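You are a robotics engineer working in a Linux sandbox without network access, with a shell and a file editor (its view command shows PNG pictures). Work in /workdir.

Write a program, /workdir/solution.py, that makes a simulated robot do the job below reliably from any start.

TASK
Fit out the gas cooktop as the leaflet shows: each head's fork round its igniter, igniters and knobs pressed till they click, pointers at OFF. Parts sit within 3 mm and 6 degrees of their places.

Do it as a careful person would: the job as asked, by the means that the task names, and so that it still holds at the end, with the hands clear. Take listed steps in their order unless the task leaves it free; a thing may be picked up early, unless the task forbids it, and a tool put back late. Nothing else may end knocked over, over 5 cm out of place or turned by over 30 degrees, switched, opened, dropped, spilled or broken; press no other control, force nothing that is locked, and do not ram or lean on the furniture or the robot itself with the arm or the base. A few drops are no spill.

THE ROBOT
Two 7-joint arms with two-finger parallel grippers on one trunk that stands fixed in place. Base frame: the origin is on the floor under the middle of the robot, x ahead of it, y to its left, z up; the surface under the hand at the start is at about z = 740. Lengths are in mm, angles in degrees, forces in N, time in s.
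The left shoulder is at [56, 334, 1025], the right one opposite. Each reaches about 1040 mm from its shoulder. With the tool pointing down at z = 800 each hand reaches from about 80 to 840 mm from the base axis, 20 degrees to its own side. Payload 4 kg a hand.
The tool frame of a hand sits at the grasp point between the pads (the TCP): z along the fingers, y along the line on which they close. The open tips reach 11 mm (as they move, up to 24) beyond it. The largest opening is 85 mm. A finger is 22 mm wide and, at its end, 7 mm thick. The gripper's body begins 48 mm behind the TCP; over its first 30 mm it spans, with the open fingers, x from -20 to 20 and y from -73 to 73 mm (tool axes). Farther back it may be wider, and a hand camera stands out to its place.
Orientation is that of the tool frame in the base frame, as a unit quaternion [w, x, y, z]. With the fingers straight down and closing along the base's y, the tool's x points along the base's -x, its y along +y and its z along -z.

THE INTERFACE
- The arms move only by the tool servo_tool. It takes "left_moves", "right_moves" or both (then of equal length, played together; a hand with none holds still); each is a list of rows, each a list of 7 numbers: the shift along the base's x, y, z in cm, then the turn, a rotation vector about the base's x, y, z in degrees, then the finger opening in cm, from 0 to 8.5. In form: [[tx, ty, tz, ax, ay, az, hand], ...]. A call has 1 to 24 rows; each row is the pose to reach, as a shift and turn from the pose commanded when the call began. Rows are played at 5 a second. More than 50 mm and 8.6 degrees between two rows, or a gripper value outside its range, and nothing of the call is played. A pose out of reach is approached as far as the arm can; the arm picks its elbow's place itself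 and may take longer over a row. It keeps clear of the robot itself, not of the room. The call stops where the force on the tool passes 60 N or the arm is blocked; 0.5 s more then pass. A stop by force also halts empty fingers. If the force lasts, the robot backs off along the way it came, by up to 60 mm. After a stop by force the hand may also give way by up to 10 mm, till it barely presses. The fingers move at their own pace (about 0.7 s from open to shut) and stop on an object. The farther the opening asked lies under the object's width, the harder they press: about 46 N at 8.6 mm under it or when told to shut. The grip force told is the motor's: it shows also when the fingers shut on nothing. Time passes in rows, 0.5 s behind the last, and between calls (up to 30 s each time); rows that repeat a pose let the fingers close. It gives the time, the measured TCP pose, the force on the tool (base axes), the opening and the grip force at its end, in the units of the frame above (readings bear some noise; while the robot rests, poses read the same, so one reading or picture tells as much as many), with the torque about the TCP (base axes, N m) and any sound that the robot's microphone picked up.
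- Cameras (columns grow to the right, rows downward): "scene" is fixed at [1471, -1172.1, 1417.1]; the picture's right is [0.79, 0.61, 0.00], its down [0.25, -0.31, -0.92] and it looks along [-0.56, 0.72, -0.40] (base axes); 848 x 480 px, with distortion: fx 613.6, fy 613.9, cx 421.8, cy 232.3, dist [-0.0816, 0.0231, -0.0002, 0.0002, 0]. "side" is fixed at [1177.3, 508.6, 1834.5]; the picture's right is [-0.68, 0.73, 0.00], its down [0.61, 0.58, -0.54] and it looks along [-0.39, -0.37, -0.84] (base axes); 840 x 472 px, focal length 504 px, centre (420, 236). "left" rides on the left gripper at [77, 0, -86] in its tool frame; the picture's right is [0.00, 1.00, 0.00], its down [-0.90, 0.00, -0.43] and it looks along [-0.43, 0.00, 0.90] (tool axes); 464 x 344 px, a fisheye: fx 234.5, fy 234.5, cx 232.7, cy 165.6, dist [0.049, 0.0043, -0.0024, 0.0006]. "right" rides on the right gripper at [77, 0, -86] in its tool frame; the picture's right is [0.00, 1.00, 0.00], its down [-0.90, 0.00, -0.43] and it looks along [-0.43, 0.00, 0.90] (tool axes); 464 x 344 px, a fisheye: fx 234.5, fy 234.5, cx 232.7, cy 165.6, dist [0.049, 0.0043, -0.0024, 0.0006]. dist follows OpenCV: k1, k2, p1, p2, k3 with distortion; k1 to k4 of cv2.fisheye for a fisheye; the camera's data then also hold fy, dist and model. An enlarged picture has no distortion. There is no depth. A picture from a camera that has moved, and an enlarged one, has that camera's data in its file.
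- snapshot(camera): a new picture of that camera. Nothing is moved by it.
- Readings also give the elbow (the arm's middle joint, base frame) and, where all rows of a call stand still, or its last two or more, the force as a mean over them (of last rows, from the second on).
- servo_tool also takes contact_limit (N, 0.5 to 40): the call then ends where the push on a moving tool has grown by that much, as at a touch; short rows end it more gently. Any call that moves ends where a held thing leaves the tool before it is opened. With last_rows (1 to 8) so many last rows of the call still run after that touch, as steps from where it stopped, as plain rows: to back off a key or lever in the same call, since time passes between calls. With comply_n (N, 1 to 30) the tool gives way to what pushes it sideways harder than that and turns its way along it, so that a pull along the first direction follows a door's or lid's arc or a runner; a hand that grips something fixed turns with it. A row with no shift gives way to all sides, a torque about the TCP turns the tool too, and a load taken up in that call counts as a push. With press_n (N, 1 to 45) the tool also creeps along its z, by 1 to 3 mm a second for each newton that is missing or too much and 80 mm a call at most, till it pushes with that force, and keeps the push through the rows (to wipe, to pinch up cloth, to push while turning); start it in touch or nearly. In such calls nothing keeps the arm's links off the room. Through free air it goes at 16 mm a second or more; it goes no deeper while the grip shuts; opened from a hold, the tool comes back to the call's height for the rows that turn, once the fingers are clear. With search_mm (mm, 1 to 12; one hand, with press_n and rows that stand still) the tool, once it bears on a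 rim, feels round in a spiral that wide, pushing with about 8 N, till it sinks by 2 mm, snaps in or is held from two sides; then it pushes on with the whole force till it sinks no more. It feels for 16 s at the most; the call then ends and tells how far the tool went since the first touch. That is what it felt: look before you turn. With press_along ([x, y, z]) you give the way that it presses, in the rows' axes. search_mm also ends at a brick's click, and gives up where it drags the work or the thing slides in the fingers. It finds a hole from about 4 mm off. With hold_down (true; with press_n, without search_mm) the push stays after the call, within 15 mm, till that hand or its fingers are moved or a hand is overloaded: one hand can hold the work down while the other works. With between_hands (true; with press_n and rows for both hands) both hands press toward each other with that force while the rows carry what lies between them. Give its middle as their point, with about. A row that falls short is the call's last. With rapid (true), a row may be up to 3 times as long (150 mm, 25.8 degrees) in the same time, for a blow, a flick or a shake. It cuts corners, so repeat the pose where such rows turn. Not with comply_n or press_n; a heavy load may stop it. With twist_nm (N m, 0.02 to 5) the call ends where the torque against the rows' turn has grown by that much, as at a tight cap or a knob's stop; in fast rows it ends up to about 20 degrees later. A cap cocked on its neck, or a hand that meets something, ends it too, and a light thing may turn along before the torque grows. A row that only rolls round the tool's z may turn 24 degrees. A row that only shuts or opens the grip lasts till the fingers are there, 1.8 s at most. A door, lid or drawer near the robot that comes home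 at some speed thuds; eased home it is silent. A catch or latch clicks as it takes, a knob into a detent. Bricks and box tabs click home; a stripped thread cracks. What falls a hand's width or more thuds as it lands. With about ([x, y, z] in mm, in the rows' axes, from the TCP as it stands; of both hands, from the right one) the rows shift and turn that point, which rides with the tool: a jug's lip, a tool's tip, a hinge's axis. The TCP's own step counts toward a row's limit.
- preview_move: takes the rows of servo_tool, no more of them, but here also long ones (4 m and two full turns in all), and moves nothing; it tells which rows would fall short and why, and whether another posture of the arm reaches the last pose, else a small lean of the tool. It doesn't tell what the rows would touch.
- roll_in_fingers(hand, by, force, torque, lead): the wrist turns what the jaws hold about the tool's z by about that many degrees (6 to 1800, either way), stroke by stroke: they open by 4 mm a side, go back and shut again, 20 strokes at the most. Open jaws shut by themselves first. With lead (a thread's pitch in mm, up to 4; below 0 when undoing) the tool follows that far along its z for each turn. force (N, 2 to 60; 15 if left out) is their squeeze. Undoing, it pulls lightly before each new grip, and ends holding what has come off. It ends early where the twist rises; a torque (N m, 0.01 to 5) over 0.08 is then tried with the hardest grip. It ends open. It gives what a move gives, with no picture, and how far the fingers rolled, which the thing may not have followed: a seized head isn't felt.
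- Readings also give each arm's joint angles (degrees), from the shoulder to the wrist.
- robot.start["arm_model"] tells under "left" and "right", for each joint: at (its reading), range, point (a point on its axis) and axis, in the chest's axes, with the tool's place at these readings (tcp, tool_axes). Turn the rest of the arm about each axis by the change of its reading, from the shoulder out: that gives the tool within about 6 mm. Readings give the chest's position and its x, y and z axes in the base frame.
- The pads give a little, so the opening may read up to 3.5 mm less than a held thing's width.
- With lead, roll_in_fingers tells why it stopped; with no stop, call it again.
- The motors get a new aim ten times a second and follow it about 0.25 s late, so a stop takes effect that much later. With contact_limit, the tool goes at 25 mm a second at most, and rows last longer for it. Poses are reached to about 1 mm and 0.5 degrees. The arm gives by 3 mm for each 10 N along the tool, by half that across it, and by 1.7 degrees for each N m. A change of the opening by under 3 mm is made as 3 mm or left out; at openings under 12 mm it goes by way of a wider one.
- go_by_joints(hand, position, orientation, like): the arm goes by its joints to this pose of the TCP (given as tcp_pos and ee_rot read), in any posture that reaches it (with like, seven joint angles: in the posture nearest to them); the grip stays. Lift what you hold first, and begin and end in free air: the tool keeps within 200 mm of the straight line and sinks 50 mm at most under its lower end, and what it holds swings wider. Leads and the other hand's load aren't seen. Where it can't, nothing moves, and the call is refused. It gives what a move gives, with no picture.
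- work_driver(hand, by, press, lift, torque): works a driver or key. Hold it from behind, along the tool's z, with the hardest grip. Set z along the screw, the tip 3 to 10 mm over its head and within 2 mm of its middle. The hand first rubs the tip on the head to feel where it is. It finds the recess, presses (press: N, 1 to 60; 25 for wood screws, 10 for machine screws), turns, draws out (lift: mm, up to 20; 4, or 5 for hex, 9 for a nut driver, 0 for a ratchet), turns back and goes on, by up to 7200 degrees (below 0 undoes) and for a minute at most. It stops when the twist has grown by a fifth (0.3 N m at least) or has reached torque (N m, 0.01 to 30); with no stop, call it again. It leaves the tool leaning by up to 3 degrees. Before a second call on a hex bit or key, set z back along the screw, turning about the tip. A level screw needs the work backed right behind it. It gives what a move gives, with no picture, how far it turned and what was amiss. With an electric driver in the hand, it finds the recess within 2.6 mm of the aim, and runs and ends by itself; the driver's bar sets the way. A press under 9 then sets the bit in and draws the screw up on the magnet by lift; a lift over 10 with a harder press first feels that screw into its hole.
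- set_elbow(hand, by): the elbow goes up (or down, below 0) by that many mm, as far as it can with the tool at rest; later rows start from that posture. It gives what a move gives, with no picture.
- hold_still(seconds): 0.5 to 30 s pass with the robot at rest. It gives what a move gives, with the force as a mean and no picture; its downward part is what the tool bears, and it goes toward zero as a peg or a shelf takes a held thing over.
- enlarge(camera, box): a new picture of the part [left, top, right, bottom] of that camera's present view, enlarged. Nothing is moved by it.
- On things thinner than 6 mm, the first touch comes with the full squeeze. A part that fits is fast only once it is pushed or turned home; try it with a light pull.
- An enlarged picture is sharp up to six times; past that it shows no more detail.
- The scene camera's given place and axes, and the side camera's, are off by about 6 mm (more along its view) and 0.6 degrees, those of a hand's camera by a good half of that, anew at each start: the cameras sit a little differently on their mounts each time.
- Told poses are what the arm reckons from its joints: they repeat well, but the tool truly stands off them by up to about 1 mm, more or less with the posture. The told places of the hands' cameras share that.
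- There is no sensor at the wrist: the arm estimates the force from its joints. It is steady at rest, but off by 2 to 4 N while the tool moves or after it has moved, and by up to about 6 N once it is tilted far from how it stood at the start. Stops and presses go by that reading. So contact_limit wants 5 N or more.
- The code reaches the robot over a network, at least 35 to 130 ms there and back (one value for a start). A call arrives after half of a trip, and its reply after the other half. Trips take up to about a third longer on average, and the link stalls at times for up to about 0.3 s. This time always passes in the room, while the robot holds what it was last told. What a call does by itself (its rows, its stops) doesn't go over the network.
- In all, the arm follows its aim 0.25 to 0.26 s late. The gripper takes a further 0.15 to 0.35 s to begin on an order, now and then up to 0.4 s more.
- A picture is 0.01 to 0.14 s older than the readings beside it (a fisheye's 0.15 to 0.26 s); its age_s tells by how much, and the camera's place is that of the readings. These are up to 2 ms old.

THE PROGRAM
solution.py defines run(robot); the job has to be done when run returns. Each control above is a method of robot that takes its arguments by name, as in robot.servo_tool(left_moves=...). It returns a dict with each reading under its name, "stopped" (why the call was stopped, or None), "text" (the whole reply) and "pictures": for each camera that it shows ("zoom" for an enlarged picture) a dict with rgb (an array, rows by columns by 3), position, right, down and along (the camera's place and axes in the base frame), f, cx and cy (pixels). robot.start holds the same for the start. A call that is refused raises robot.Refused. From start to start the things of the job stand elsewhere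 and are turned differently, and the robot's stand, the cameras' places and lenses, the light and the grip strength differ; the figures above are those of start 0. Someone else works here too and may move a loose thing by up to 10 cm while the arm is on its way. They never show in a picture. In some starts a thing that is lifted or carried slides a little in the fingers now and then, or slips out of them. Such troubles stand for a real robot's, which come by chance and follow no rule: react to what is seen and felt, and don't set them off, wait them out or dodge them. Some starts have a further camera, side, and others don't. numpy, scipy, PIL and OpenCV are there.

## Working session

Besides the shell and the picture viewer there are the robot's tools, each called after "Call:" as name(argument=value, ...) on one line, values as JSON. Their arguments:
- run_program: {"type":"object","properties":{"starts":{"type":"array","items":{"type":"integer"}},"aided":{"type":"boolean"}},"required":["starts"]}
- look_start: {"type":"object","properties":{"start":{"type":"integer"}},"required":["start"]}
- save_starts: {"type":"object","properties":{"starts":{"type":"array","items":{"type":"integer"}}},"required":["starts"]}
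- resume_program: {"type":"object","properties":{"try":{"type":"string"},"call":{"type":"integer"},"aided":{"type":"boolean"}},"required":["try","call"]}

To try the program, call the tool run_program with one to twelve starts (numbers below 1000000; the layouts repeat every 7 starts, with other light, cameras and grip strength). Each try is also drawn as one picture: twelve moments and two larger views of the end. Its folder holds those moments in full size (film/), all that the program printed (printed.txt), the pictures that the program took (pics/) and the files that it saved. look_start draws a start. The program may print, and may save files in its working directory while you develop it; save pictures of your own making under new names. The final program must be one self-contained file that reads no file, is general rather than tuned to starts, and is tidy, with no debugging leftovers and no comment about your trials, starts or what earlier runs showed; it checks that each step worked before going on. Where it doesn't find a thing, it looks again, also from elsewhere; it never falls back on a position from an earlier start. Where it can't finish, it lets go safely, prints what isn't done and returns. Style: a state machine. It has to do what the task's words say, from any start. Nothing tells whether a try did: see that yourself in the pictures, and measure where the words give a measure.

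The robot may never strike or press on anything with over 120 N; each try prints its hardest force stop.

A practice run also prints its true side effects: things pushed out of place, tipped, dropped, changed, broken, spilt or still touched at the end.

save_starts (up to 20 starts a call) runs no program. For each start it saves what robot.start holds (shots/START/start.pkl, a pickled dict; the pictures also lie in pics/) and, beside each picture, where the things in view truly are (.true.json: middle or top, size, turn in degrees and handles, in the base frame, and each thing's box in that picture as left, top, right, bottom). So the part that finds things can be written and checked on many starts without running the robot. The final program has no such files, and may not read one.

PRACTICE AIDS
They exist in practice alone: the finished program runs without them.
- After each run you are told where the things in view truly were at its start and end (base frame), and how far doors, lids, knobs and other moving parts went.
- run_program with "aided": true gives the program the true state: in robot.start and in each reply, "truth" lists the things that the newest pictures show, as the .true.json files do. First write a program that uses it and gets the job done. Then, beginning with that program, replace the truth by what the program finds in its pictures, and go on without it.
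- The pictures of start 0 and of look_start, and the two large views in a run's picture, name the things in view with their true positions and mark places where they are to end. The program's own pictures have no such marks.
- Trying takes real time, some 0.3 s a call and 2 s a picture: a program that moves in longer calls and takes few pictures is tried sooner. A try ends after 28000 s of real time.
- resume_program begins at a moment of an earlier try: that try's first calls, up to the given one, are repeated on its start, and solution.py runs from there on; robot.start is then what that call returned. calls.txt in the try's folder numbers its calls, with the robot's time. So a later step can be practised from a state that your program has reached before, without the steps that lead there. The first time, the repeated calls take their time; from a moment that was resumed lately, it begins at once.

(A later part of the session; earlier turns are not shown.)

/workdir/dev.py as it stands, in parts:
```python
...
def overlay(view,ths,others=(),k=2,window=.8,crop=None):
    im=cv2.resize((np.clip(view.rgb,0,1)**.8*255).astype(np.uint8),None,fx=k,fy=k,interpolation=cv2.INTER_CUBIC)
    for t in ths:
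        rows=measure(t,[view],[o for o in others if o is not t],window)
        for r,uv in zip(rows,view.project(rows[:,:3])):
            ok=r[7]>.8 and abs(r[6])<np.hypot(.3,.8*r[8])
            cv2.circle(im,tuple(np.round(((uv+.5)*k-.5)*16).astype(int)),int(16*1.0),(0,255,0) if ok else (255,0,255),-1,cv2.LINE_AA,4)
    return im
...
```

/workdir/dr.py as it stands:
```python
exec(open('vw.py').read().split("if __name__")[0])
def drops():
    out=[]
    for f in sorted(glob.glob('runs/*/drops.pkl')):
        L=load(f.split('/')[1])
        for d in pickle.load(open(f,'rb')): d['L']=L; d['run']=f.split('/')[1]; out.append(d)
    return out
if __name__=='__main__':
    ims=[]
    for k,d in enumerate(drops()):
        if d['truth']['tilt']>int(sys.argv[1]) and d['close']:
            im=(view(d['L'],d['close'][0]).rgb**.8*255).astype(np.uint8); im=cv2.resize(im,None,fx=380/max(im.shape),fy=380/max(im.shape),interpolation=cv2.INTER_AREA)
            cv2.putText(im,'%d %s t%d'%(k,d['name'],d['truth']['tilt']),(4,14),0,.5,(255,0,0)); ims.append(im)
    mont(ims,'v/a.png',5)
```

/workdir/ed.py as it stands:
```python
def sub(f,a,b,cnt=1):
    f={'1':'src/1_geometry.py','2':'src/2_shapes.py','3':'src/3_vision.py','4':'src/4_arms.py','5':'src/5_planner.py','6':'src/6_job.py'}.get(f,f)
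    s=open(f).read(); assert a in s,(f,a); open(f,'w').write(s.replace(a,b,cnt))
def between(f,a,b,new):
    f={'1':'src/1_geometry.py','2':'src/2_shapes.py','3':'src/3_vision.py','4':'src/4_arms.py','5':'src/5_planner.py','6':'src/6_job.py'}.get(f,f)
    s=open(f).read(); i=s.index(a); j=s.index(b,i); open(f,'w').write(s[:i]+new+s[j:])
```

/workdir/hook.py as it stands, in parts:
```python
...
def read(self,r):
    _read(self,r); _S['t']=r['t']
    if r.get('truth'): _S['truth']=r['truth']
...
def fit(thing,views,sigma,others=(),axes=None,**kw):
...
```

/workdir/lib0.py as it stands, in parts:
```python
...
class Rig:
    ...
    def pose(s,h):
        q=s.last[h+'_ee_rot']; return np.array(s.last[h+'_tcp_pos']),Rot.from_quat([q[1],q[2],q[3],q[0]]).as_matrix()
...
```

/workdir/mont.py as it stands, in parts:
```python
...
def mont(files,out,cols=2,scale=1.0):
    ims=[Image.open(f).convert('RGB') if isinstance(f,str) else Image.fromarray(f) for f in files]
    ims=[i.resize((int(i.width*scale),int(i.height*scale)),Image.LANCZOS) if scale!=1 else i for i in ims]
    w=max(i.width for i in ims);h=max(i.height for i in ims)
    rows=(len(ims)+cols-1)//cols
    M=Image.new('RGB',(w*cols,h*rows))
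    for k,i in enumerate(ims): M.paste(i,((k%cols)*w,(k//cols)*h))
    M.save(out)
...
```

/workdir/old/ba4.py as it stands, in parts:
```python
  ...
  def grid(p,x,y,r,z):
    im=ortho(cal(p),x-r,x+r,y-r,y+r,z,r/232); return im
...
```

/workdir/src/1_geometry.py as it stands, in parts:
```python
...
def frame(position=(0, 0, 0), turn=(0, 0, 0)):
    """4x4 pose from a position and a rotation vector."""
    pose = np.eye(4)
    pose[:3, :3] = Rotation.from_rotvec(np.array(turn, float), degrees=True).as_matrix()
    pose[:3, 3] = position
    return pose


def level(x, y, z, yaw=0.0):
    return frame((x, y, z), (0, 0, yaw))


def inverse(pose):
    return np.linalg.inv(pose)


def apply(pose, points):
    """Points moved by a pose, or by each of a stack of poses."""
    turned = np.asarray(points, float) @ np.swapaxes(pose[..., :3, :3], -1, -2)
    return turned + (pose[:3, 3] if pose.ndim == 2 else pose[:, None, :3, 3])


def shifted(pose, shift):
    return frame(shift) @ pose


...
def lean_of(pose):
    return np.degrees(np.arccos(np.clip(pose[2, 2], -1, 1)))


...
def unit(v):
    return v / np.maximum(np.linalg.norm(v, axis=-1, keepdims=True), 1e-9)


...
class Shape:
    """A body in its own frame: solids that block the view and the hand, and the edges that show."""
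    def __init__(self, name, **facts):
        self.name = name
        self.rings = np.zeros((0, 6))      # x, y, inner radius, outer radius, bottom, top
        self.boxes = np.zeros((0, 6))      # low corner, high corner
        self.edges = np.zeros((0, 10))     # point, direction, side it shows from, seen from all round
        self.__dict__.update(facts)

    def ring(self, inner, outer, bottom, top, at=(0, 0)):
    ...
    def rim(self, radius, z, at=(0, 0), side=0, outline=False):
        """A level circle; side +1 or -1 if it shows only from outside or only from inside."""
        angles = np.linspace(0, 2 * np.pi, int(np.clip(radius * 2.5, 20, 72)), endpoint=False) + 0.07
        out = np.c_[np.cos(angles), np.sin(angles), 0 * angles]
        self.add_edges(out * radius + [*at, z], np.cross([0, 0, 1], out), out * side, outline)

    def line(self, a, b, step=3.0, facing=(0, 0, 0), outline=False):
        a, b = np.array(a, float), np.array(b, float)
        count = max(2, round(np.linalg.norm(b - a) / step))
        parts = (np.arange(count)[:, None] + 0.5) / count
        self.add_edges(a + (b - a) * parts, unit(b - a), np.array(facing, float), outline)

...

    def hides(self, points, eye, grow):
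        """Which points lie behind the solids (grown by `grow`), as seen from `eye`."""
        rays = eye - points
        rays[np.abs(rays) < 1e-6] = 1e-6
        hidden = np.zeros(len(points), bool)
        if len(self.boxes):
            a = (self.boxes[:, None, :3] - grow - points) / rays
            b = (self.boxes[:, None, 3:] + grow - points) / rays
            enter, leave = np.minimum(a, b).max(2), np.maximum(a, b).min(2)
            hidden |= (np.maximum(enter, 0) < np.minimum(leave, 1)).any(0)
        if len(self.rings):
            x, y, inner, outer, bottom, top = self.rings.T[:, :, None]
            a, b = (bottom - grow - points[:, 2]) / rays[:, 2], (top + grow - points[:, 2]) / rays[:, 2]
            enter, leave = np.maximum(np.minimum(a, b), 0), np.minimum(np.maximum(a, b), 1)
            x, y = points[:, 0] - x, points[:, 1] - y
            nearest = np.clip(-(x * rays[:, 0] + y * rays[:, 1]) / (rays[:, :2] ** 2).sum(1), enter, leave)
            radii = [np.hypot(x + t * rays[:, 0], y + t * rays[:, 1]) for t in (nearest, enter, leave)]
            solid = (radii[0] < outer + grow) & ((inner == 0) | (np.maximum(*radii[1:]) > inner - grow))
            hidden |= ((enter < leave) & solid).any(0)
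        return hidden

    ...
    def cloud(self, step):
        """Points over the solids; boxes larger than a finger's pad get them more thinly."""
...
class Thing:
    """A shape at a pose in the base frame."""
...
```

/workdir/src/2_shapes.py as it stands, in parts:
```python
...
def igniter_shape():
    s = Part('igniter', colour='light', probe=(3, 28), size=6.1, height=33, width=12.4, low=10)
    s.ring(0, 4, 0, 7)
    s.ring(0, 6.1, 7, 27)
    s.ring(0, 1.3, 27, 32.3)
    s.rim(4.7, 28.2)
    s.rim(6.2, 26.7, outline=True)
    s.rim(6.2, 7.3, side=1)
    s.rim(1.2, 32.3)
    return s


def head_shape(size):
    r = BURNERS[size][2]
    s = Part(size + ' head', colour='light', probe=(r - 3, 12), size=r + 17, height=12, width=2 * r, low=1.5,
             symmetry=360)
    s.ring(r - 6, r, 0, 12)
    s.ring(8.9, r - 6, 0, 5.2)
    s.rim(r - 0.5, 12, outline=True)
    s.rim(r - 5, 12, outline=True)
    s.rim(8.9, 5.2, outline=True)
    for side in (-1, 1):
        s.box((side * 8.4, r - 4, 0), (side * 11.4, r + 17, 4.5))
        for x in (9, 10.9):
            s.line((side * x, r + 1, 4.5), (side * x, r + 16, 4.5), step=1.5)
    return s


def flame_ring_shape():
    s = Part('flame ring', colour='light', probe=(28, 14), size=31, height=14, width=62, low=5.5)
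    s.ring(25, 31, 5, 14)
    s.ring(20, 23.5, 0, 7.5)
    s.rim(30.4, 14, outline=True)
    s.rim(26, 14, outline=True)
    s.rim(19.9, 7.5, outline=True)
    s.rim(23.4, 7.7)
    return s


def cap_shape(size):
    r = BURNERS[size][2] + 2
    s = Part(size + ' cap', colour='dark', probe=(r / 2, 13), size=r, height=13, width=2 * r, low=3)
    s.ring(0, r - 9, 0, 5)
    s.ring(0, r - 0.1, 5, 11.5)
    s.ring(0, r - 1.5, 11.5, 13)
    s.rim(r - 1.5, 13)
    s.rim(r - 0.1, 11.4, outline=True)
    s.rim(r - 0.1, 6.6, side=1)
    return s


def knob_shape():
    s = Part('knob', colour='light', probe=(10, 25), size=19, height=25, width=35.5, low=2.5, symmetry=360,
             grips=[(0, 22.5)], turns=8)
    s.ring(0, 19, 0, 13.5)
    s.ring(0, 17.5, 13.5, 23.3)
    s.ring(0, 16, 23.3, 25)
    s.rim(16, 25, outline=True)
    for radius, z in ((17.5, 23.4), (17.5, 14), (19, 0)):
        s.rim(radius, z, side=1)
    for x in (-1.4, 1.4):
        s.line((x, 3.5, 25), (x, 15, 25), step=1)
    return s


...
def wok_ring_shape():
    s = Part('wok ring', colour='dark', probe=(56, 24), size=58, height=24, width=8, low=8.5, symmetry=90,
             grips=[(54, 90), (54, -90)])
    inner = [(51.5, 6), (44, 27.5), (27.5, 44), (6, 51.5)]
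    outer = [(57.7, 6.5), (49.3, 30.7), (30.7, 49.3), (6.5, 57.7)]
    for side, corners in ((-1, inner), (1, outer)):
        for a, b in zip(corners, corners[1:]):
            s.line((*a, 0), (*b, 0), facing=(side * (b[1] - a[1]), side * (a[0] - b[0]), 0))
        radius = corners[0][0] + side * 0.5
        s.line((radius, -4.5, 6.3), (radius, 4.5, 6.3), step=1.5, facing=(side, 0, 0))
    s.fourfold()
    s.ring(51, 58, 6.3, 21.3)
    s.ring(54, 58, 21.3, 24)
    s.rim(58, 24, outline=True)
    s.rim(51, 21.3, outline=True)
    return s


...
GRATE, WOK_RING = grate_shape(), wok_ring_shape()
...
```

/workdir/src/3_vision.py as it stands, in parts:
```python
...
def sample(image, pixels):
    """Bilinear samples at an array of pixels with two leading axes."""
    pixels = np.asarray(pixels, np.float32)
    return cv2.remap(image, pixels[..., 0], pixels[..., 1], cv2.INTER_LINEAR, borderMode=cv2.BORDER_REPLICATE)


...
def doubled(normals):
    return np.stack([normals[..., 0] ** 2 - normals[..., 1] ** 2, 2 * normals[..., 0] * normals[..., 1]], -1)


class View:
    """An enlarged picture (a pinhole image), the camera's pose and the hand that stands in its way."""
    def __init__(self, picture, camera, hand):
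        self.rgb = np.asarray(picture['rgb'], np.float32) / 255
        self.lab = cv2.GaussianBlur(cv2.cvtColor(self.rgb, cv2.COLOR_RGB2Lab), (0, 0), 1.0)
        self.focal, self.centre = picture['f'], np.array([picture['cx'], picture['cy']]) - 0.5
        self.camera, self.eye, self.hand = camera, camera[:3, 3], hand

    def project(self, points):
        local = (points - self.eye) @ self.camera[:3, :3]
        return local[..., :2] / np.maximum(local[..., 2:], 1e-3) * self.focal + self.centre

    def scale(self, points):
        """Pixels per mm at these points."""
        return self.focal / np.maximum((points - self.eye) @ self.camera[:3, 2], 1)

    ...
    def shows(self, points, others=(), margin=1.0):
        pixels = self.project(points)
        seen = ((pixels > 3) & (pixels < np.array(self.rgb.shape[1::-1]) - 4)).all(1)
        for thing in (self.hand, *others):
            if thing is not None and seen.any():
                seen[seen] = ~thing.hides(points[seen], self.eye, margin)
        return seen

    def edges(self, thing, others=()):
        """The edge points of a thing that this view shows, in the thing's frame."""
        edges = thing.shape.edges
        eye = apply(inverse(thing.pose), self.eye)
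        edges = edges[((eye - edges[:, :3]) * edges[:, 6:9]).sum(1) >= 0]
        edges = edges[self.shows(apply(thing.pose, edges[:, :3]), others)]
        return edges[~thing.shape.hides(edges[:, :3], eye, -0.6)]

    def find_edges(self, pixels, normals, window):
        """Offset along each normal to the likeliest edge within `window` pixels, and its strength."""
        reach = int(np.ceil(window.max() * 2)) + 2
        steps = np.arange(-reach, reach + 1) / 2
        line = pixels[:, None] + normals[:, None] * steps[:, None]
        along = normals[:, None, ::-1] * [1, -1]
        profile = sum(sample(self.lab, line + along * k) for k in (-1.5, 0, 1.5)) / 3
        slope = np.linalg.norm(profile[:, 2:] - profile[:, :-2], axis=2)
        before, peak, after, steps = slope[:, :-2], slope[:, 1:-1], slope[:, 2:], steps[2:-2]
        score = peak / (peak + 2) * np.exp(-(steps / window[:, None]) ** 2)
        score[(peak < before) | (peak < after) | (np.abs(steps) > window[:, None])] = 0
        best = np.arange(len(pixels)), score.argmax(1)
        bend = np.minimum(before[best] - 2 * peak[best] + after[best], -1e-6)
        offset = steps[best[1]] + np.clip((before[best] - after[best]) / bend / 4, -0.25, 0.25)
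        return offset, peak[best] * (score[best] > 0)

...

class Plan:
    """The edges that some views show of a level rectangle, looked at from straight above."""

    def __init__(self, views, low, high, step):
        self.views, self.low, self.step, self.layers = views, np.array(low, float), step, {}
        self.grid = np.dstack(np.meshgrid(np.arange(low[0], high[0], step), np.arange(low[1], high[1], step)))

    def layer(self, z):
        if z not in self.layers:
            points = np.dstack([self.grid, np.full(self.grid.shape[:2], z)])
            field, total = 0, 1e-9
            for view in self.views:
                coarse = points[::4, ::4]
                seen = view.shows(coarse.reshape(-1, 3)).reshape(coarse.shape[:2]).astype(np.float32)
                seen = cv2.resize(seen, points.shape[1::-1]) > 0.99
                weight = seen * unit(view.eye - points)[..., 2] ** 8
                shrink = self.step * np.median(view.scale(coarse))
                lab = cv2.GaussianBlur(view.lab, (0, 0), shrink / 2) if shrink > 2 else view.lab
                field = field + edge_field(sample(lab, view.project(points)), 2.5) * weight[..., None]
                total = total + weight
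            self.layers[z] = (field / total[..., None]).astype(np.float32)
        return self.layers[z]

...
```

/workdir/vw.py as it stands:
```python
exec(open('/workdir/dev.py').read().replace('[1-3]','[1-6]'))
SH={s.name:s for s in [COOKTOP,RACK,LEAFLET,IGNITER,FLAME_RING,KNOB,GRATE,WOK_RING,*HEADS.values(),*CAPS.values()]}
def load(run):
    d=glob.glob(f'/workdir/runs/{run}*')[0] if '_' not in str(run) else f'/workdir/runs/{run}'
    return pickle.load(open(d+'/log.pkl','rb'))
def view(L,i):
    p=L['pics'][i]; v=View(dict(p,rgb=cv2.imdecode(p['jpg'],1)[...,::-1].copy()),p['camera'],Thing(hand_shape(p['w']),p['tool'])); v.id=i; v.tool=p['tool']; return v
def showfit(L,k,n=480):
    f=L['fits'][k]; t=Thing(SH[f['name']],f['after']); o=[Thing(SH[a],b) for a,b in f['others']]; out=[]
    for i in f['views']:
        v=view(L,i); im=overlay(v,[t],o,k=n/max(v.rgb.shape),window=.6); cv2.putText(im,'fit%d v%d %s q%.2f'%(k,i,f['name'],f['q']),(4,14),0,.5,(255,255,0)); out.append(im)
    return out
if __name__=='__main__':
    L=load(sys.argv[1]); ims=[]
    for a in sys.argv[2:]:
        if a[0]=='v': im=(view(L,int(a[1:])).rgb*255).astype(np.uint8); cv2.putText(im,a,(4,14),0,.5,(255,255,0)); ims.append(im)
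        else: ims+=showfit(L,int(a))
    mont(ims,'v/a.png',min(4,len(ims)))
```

View /workdir/v/a.png

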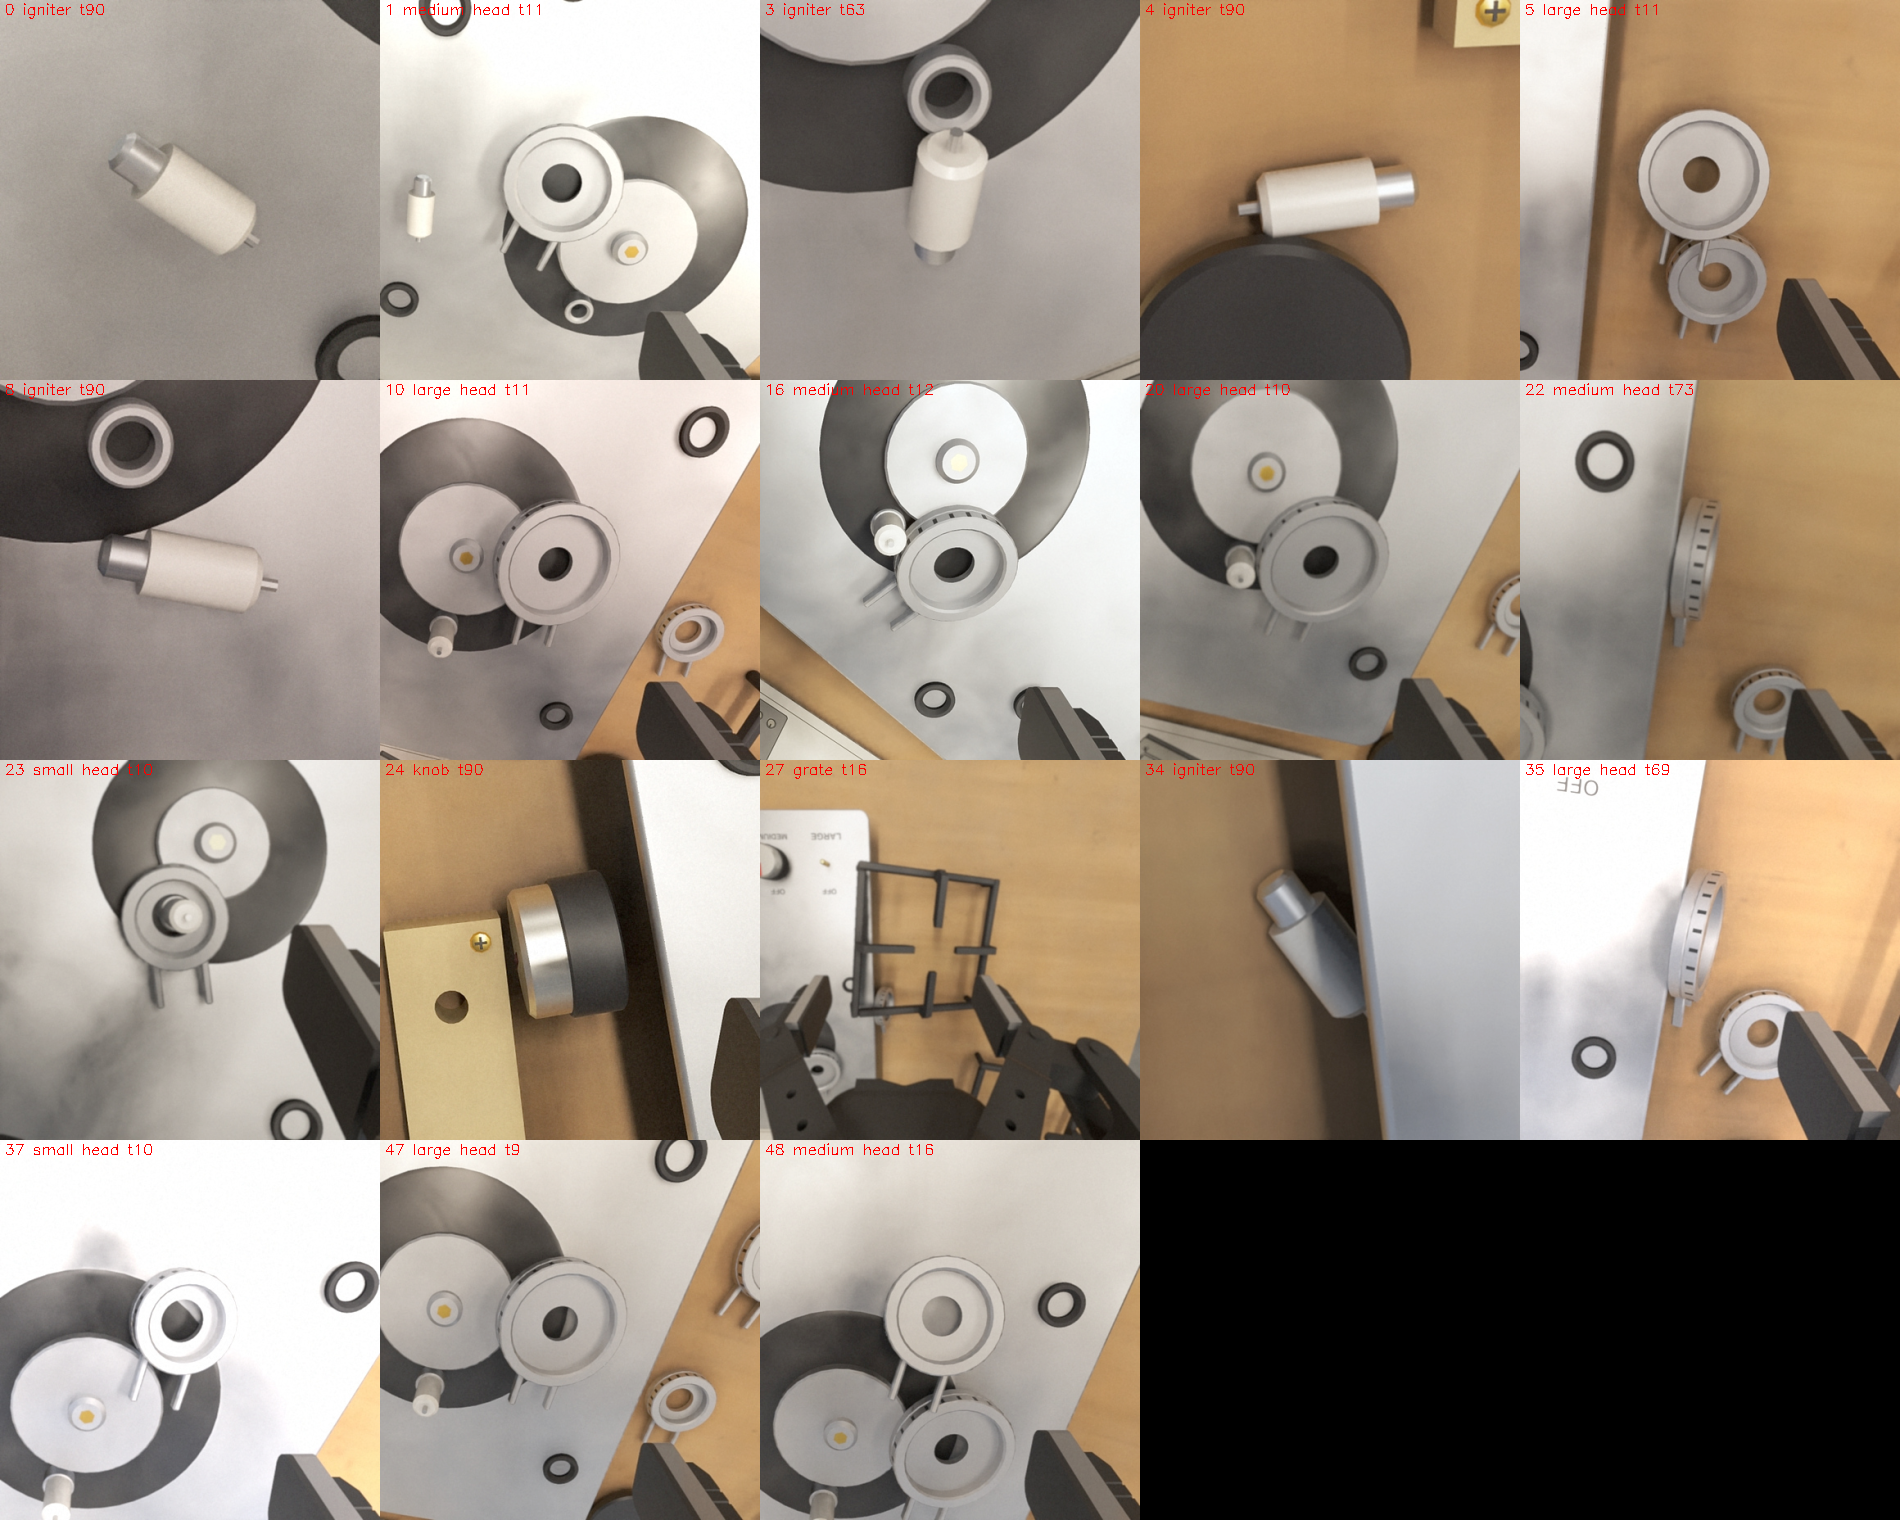

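```bash
cd /workdir && cp -r src old/src_before_hunt && grep -c "left the tool" runs/01[23]*/log.txt; grep -h "left the tool" runs/01[23]*/log.txt | cut -c1-330 | head -3; python3 - <<'E'
from ed import *
sub('1',"""        self.__dict__.update(facts)
""","""        self.flanks = []                   # round walls: radius and height at the lower and the upper end
        self.__dict__.update(facts)
""")
sub('1',"""    def hides(self, points, eye, grow):
        \"\"\"Which points lie behind""","""    def seen_from(self, eye):
        \"\"\"The edges that show from a point; from the side or from below, also those of the flanks.\"\"\"
        shown, distance = Shape(self.name, edges=self.edges), np.hypot(*eye[:2])
        for r0, z0, r1, z1 in self.flanks if eye[2] < distance else []:
            shown.rim(r0, z0)
            for side in (-1, 1) if distance > r0 else ():
                angle = np.arctan2(eye[1], eye[0]) + side * np.arccos(r0 / distance)
                out = np.array([np.cos(angle), np.sin(angle)])
                shown.line([*out * r0, z0 + 0.5], [*out * r1, z1 - 0.5], step=1)
        edges = shown.edges[((eye - shown.edges[:, :3]) * shown.edges[:, 6:9]).sum(1) >= 0]
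        return edges[~self.hides(edges[:, :3], eye, -0.6)]

    def hides(self, points, eye, grow):
        \"\"\"Which points lie behind""")
between('3',"""        edges = thing.shape.edges
        eye = apply(inverse(thing.pose), self.eye)""","    def find_edges","""        edges = thing.shape.seen_from(apply(inverse(thing.pose), self.eye))
        return edges[self.shows(apply(thing.pose, edges[:, :3]), others)]

""")
sub('2',"    s.rim(1.2, 32.3)\n","    s.rim(1.2, 32.3)\n    s.flanks = [(3.9, 0.3, 4, 7), (6.1, 7.3, 6.1, 26.7), (1.2, 28.2, 1.2, 32.3)]\n")
sub('2',"    s.rim(8.9, 5.2, outline=True)\n","    s.rim(8.9, 5.2, outline=True)\n    s.flanks = [(r, 0, r, 12), (8.9, 0, 8.9, 5.2)]\n")
sub('2',"    s.rim(23.4, 7.7)\n","    s.rim(23.4, 7.7)\n    s.flanks = [(31, 5, 31, 14), (23.5, 0, 23.5, 5)]\n")
sub('2',"    s.rim(r - 0.1, 6.6, side=1)\n","    s.rim(r - 0.1, 6.6, side=1)\n    s.flanks = [(r - 0.1, 6.6, r - 0.1, 11.4), (r - 9, 0, r - 9, 5)]\n")
sub('2',"        s.line((x, 3.5, 25), (x, 15, 25), step=1)\n","        s.line((x, 3.5, 25), (x, 15, 25), step=1)\n    s.flanks = [(19, 0, 17.5, 14), (17.5, 14, 17.5, 23.4)]\n")
sub('2',"    s.rim(51, 21.3, outline=True)\n","    s.rim(51, 21.3, outline=True)\n    s.flanks = [(58, 6.3, 58, 24)]\n")
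E
cat > t20.py <<'E'
import sys; sys.argv=sys.argv[:1]+sys.argv[1:]
from dr import *
D=drops(); ims=[]
def mid(t): return apply(t.pose,(0,8.5 if 'head' in t.shape.name else 0,t.shape.height/2))
for k in map(int,sys.argv[1:]):
    d=D[k]; s=SH[d['name']]; V=[view(d['L'],i) for i in d['close']]; oth=[Thing(SH[a],b) for a,b in d['things']]; T=d['truth']; best=None
    for az in range(0,360,15):
      for sp in ((90,270) if 'head' in s.name else (0,)):
        R=level(0,0,0,az)@frame(turn=(0,T['tilt'],0))@level(0,0,0,sp+90); t=Thing(s,R); t.pose=shifted(R,np.array(T['centre'])-mid(t))
        ax=frame(mid(t)); q=fit(t,V,(2,2,2,6,6,6),oth,ax,windows=(2.5,1.5)); q=fit(t,V,(2,2,2,6,6,6),oth,ax,windows=(1,.6))
        if best is None or q>best[0]: best=q,t
    q,t=best; print(k,s.name,'q%.2f'%q,(mid(t)-T['centre']).round(1),'%.0f'%lean_of(t.pose),T['tilt'])
    for v in V: ims.append(overlay(v,[t],oth,k=450/max(v.rgb.shape),window=.6))
mont(ims,'v/a.png',4)
E
python3 t20.py 0 4 24 22 35 34
```

```text
runs/012_start14/log.txt:2
runs/012_start15/log.txt:1
runs/012_start16/log.txt:2
runs/012_start17/log.txt:1
runs/013_start21/log.txt:0
runs/013_start22/log.txt:0
runs/013_start23/log.txt:0
runs/013_start24/log.txt:0
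runs/013_start25/log.txt:1
runs/013_start26/log.txt:0
runs/013_start27/log.txt:0
   #130 190.8 r n1  [ 790.  -297.5  778.2] h39 t15 err [ 3.  -0.5  9.7] 0.3 F [ 0.1 -0.1  2. ] w 0.0 29.9 q [49. 26. 56. 29.]  stopped in row 1 (right hand): the held thing left the tool; the commanded pose is now the measured one 
   #141 207.8 r n1  [ 795.5 -300.4  778.7] h37 t16 err [ 3.8 -2.1 10. ] 1.1 F [-1.5  0.3  1.8] w 0.0 31.2 q [49. 26. 55. 27.]  stopped in row 1 (right hand): the held thing left the tool; the commanded pose is now the measured one 
   #139 182.5 r n1  [ 812.6 -306.4  772.3] h13 t15 err [1.4 0.7 3.4] 0.4 F [-1.4  1.7  3.2] w 7.0 42.4 q [47. 26. 54.  1.]  stopped in row 1 (right hand): the held thing left the tool; the commanded pose is now the measured one 
0 igniter q0.80 [-1.1 -0.4 -1.1] 91 90
4 igniter q0.90 [ 0.2  1.5 -1.1] 90 90
24 knob q0.80 [-1.1 -0.  -1.8] 90 90
22 medium head q0.42 [-1.8  0.3 -2. ] 76 73
35 large head q0.75 [-0.5 -0.1  2.2] 69 69
34 igniter q0.93 [-0.2  0.2 -1. ] 90 90
```

View /workdir/v/a.png

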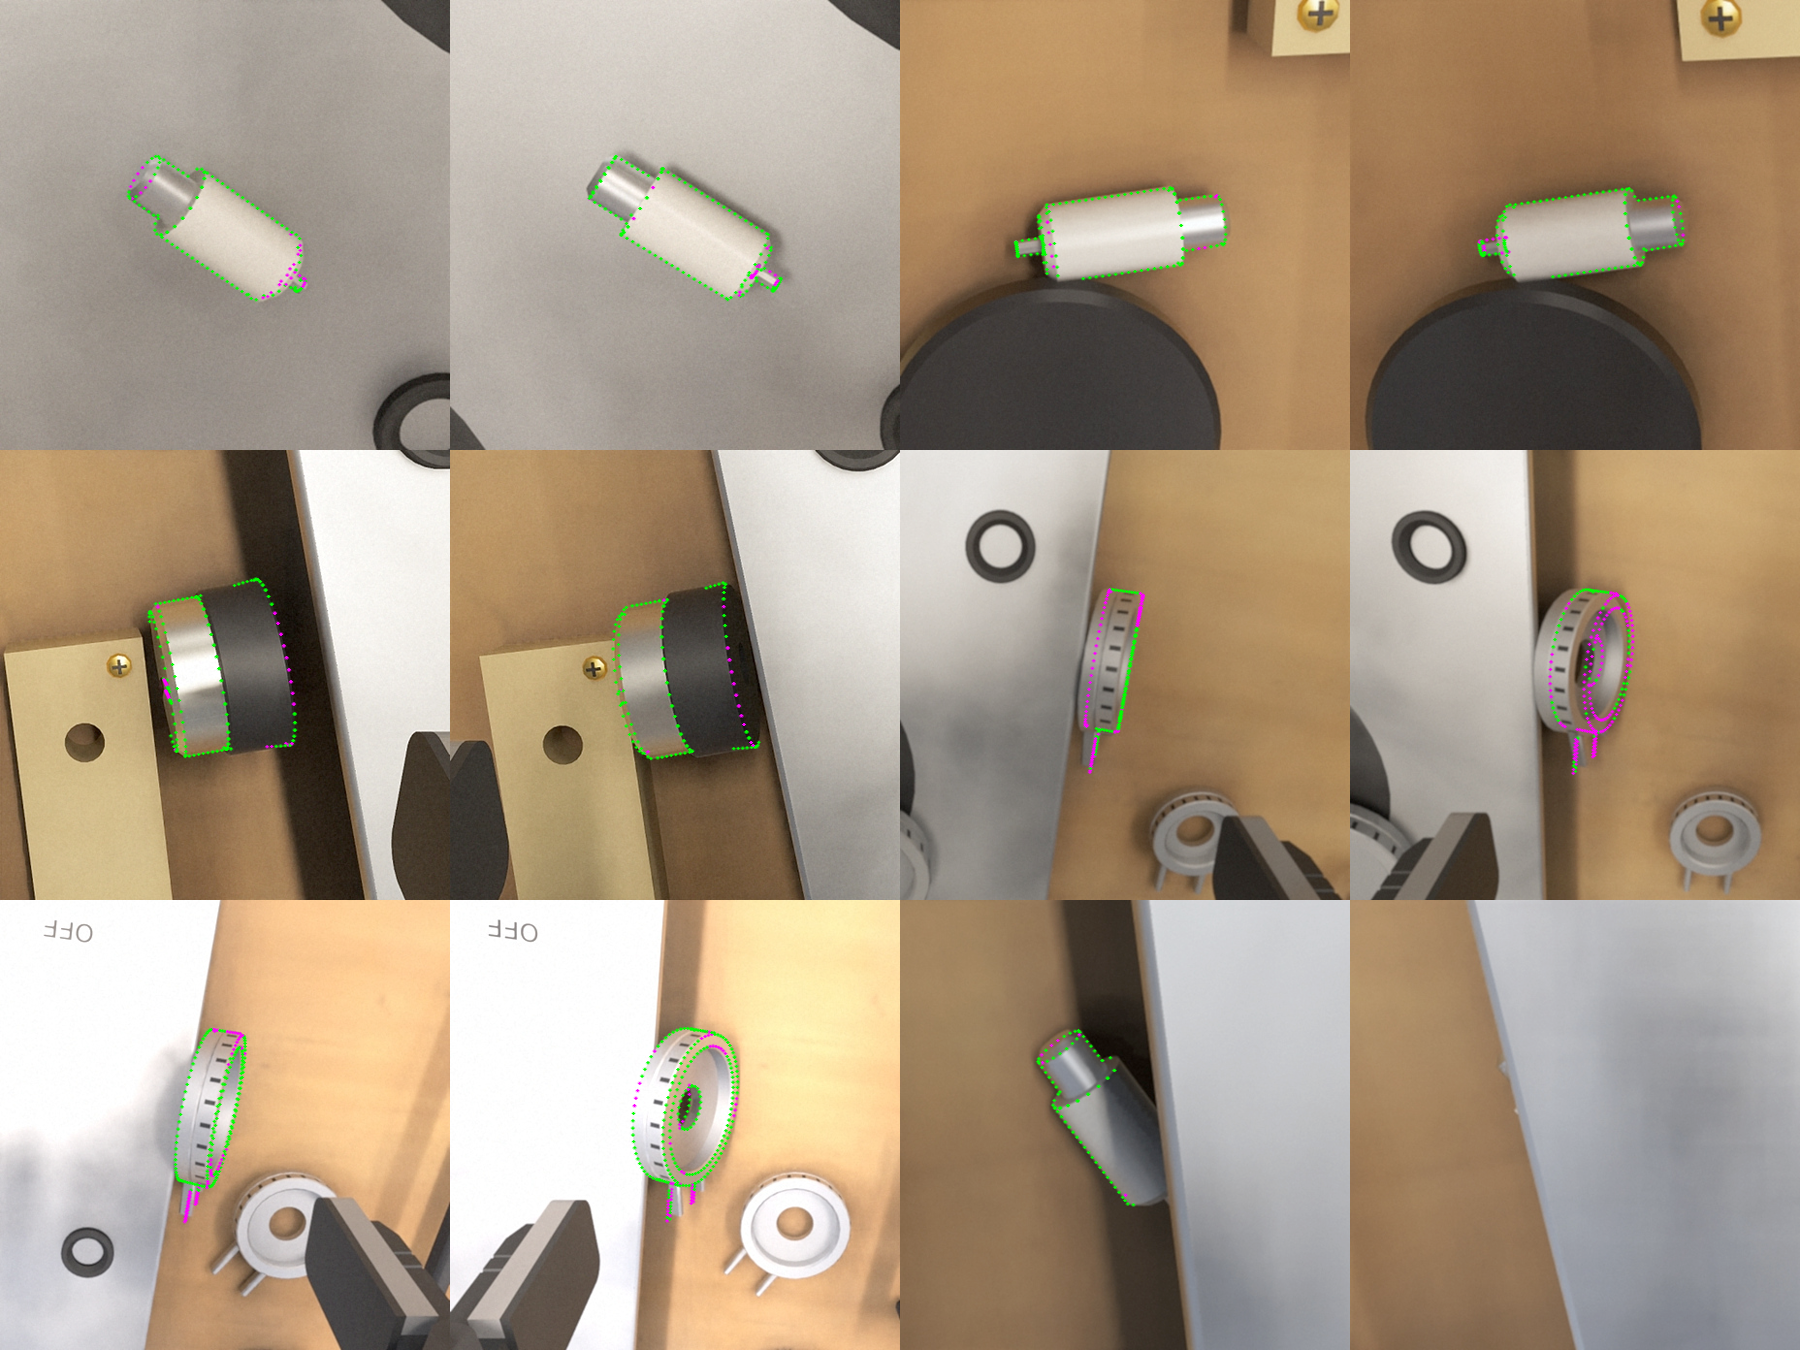

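```bash
cd /workdir && grep -n "flanks\|seen_from" src/*.py | head -20 && cat > exp/hunt_v.py <<'E'


def attitudes(shape):
    """The ways a part may lie, as turns about its middle."""
    if shape is GRATE:
        leans, step, spins = (0, 7, 14, 21, 28), 7, np.arange(0, 90, 3)
    else:
        step = 10 if shape.size > 15 else 12
        leans, spins = np.arange(0, 181, step), [0]
    middle = frame((0, 0, -shape.height / 2))
    return [level(0, 0, 0, toward) @ frame(turn=(0, lean, 0)) @ level(0, 0, 0, spin - toward) @ middle
            for lean in leans for spin in spins
            for toward in np.linspace(0, 360, max(round(360 * np.sin(np.radians(lean)) / step), 1), endpoint=False)]


def find_anyhow(shape, views, centre, reach, heights, others):
    """Likely poses of a part that lies in any attitude within `reach` of centre (x, y), the best first.

    For each attitude, the edges that it would show are slid over plans of the views at all the heights."""
    step = 2.0 if shape is GRATE else 1.25
    count = fft.next_fast_len(int(2 * (reach + shape.size + 8) / step))
    spectra = []
    for view in views:
        plan = Plan([view], centre - count * step / 2, centre + (count - 1) * step / 2, step, others)
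        layers = [cv2.GaussianBlur(plan.layer(z), (0, 0), 0.8) @ np.complex64([1, 1j]) for z in heights]
        spectra.append(fft.fft2(layers))
    inside = np.abs(plan.grid - centre).max(2) <= reach
    middle, found = np.r_[centre, np.mean(heights)], []
    for attitude in attitudes(shape):
        total, number = 0, 0
        for view, spectrum in zip(views, spectra):
            eye = view.eye - middle
            edges = shape.seen_from(apply(inverse(attitude), eye))
            ends = [apply(attitude, edges[:, :3] + edges[:, 3:6] * along) for along in (0, 0.1)]
            points, ahead = [eye[:2] + (end - eye)[:, :2] * eye[2] / (eye[2] - end[:, 2:]) for end in ends]
            cells, kernel = np.round(points / step).astype(int), np.zeros((count, count), np.complex64)
            kernel[cells[:, 1], cells[:, 0]] = -doubled(unit(ahead - points)) @ [1, 1j]
            total, number = total + spectrum * fft.fft2(kernel).conj(), number + np.count_nonzero(kernel)
        lowest = apply(attitude, shape.hull)[:, 2].min()
        above = np.flatnonzero(heights + lowest > heights[0] - 12)
        if len(above):
            score = fft.ifft2(total[above]).real * inside / number ** 0.8
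            for layer, z in zip(score, heights[above]):
                cell = np.unravel_index(layer.argmax(), layer.shape)
                found.append((layer[cell], shifted(attitude, (*plan.grid[cell], z))))
    return sorted(found, key=lambda item: -item[0])
E
cat > t21.py <<'E'
import sys
from dr import *
from scipy import fft
src=open('src/3_vision.py').read(); src=src[src.index('class Plan'):]
src=src.replace("def __init__(self, views, low, high, step):","def __init__(self, views, low, high, step, known=()):\n        self.known=known; self.masks=[v.unexplained(known) for v in views]")
src=src.replace("for view in self.views:","for view,mask in zip(self.views,self.masks):").replace("* weight[..., None]\n","* (weight*sample(mask,view.project(points)))[..., None]\n",1)
exec(src)
def unexplained(self,things):
    mask=np.ones(self.rgb.shape[:2],np.float32)
    for t in things:
        e=self.edges(t); 
        if not len(e): continue
        p=apply(t.pose,e[:,:3]); d=e[:,3:6]@t.pose[:3,:3].T; w=int(2.4*np.median(self.scale(p)))+1
        cv2.polylines(mask,np.stack([self.project(p-2.2*d),self.project(p+2.2*d)],1).round().astype(np.int32),False,0,w)
    return mask
View.unexplained=unexplained
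exec(open('exp/hunt_v.py').read())
for s in SH.values():
    if isinstance(s,Part):
        c=s.cloud(6); s.hull=np.vstack([c,np.c_[c[:,:2],0*c[:,0]+s.height]])
def mid(t): return apply(t.pose,(0,8.5 if 'head' in t.shape.name else 0,t.shape.height/2))
if __name__=='__main__':
  D=drops()
  for k in map(int,sys.argv[1:]):
    d=D[k]; s=SH[d['name']]; V=[view(d['L'],i) for i in d['wide']]; oth=[Thing(SH[a],b) for a,b in d['things']]; T=d['truth']; t0=time.time()
    F=find_anyhow(s,V,d['at'][:2,3],55,745+np.arange(0,100,8.),oth); t1=time.time()
    err=[np.linalg.norm((mid(Thing(s,p))-T['centre'])*[1,1,.4]) for _,p in F[:400]]
    good=[i for i,e in enumerate(err) if e<6 and abs(lean_of(F[i][1])-T['tilt'])<16]; bad=[i for i,e in enumerate(err) if e>15]
    print(k,s.name,T['tilt'],'%.1fs'%(t1-t0),V[0].rgb.shape,'good',[(i,round(float(F[i][0]),2)) for i in good[:2]],'bad',[(i,round(float(F[i][0]),2)) for i in bad[:1]],'top lean %.0f err %.1f'%(lean_of(F[0][1]),err[0]),flush=True)
E
python3 t21.py 0 1 3 5 8 10 22 23 24 34 35 38 48 12 27
```

```text
src/1_geometry.py:95:        self.flanks = []                   # round walls: radius and height at the lower and the upper end
src/1_geometry.py:130:    def seen_from(self, eye):
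src/1_geometry.py:131:        """The edges that show from a point; from the side or from below, also those of the flanks."""
src/1_geometry.py:133:        for r0, z0, r1, z1 in self.flanks if eye[2] < distance else []:
src/2_shapes.py:54:    s.flanks = [(3.9, 0.3, 4, 7), (6.1, 7.3, 6.1, 26.7), (1.2, 28.2, 1.2, 32.3)]
src/2_shapes.py:67:    s.flanks = [(r, 0, r, 12), (8.9, 0, 8.9, 5.2)]
src/2_shapes.py:83:    s.flanks = [(31, 5, 31, 14), (23.5, 0, 23.5, 5)]
src/2_shapes.py:96:    s.flanks = [(r - 0.1, 6.6, r - 0.1, 11.4), (r - 9, 0, r - 9, 5)]
src/2_shapes.py:111:    s.flanks = [(19, 0, 17.5, 14), (17.5, 14, 17.5, 23.4)]
src/2_shapes.py:149:    s.flanks = [(58, 6.3, 58, 24)]
src/3_vision.py:52:        edges = thing.shape.seen_from(apply(inverse(thing.pose), self.eye))
0 igniter 90 1.1s (464, 464, 3) good [(8, 1.01), (20, 0.93)] bad [(51, 0.84)] top lean 156 err 2.9
1 medium head 11 2.6s (464, 464, 3) good [] bad [(3, 1.62)] top lean 170 err 5.8
3 igniter 63 1.0s (464, 464, 3) good [(19, 0.74), (60, 0.67)] bad [(3, 0.81)] top lean 24 err 10.1
5 large head 11 2.9s (464, 464, 3) good [] bad [(2, 2.32)] top lean 170 err 5.4
8 igniter 90 1.0s (464, 464, 3) good [(25, 0.56), (37, 0.54)] bad [(4, 0.63)] top lean 156 err 3.9
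10 large head 11 3.0s (464, 464, 3) good [] bad [(0, 1.64)] top lean 150 err 15.8
22 medium head 73 2.7s (464, 464, 3) good [] bad [(1, 0.96)] top lean 80 err 10.6
23 small head 10 2.5s (464, 464, 3) good [] bad [(0, 1.03)] top lean 160 err 16.9
24 knob 90 1.7s (464, 464, 3) good [(0, 1.07), (13, 0.93)] bad [(2, 0.98)] top lean 90 err 3.3
34 igniter 90 1.1s (464, 464, 3) good [(149, 0.44), (233, 0.42)] bad [(0, 0.63)] top lean 132 err 20.7
35 large head 69 3.1s (464, 464, 3) good [(67, 0.87)] bad [(3, 1.06)] top lean 70 err 9.3
38 medium cap 0 2.0s (464, 464, 3) good [(0, 2.6), (1, 2.6)] bad [(189, 1.59)] top lean 0 err 1.0
48 medium head 16 2.8s (464, 464, 3) good [] bad [(16, 1.54)] top lean 150 err 9.9
12 igniter 0 1.1s (464, 464, 3) good [(0, 1.27), (1, 1.26)] bad [(94, 0.87)] top lean 12 err 4.1
27 grate 16 13.3s (464, 464, 3) good [(0, 2.31), (1, 2.17)] bad [] top lean 14 err 2.3
```

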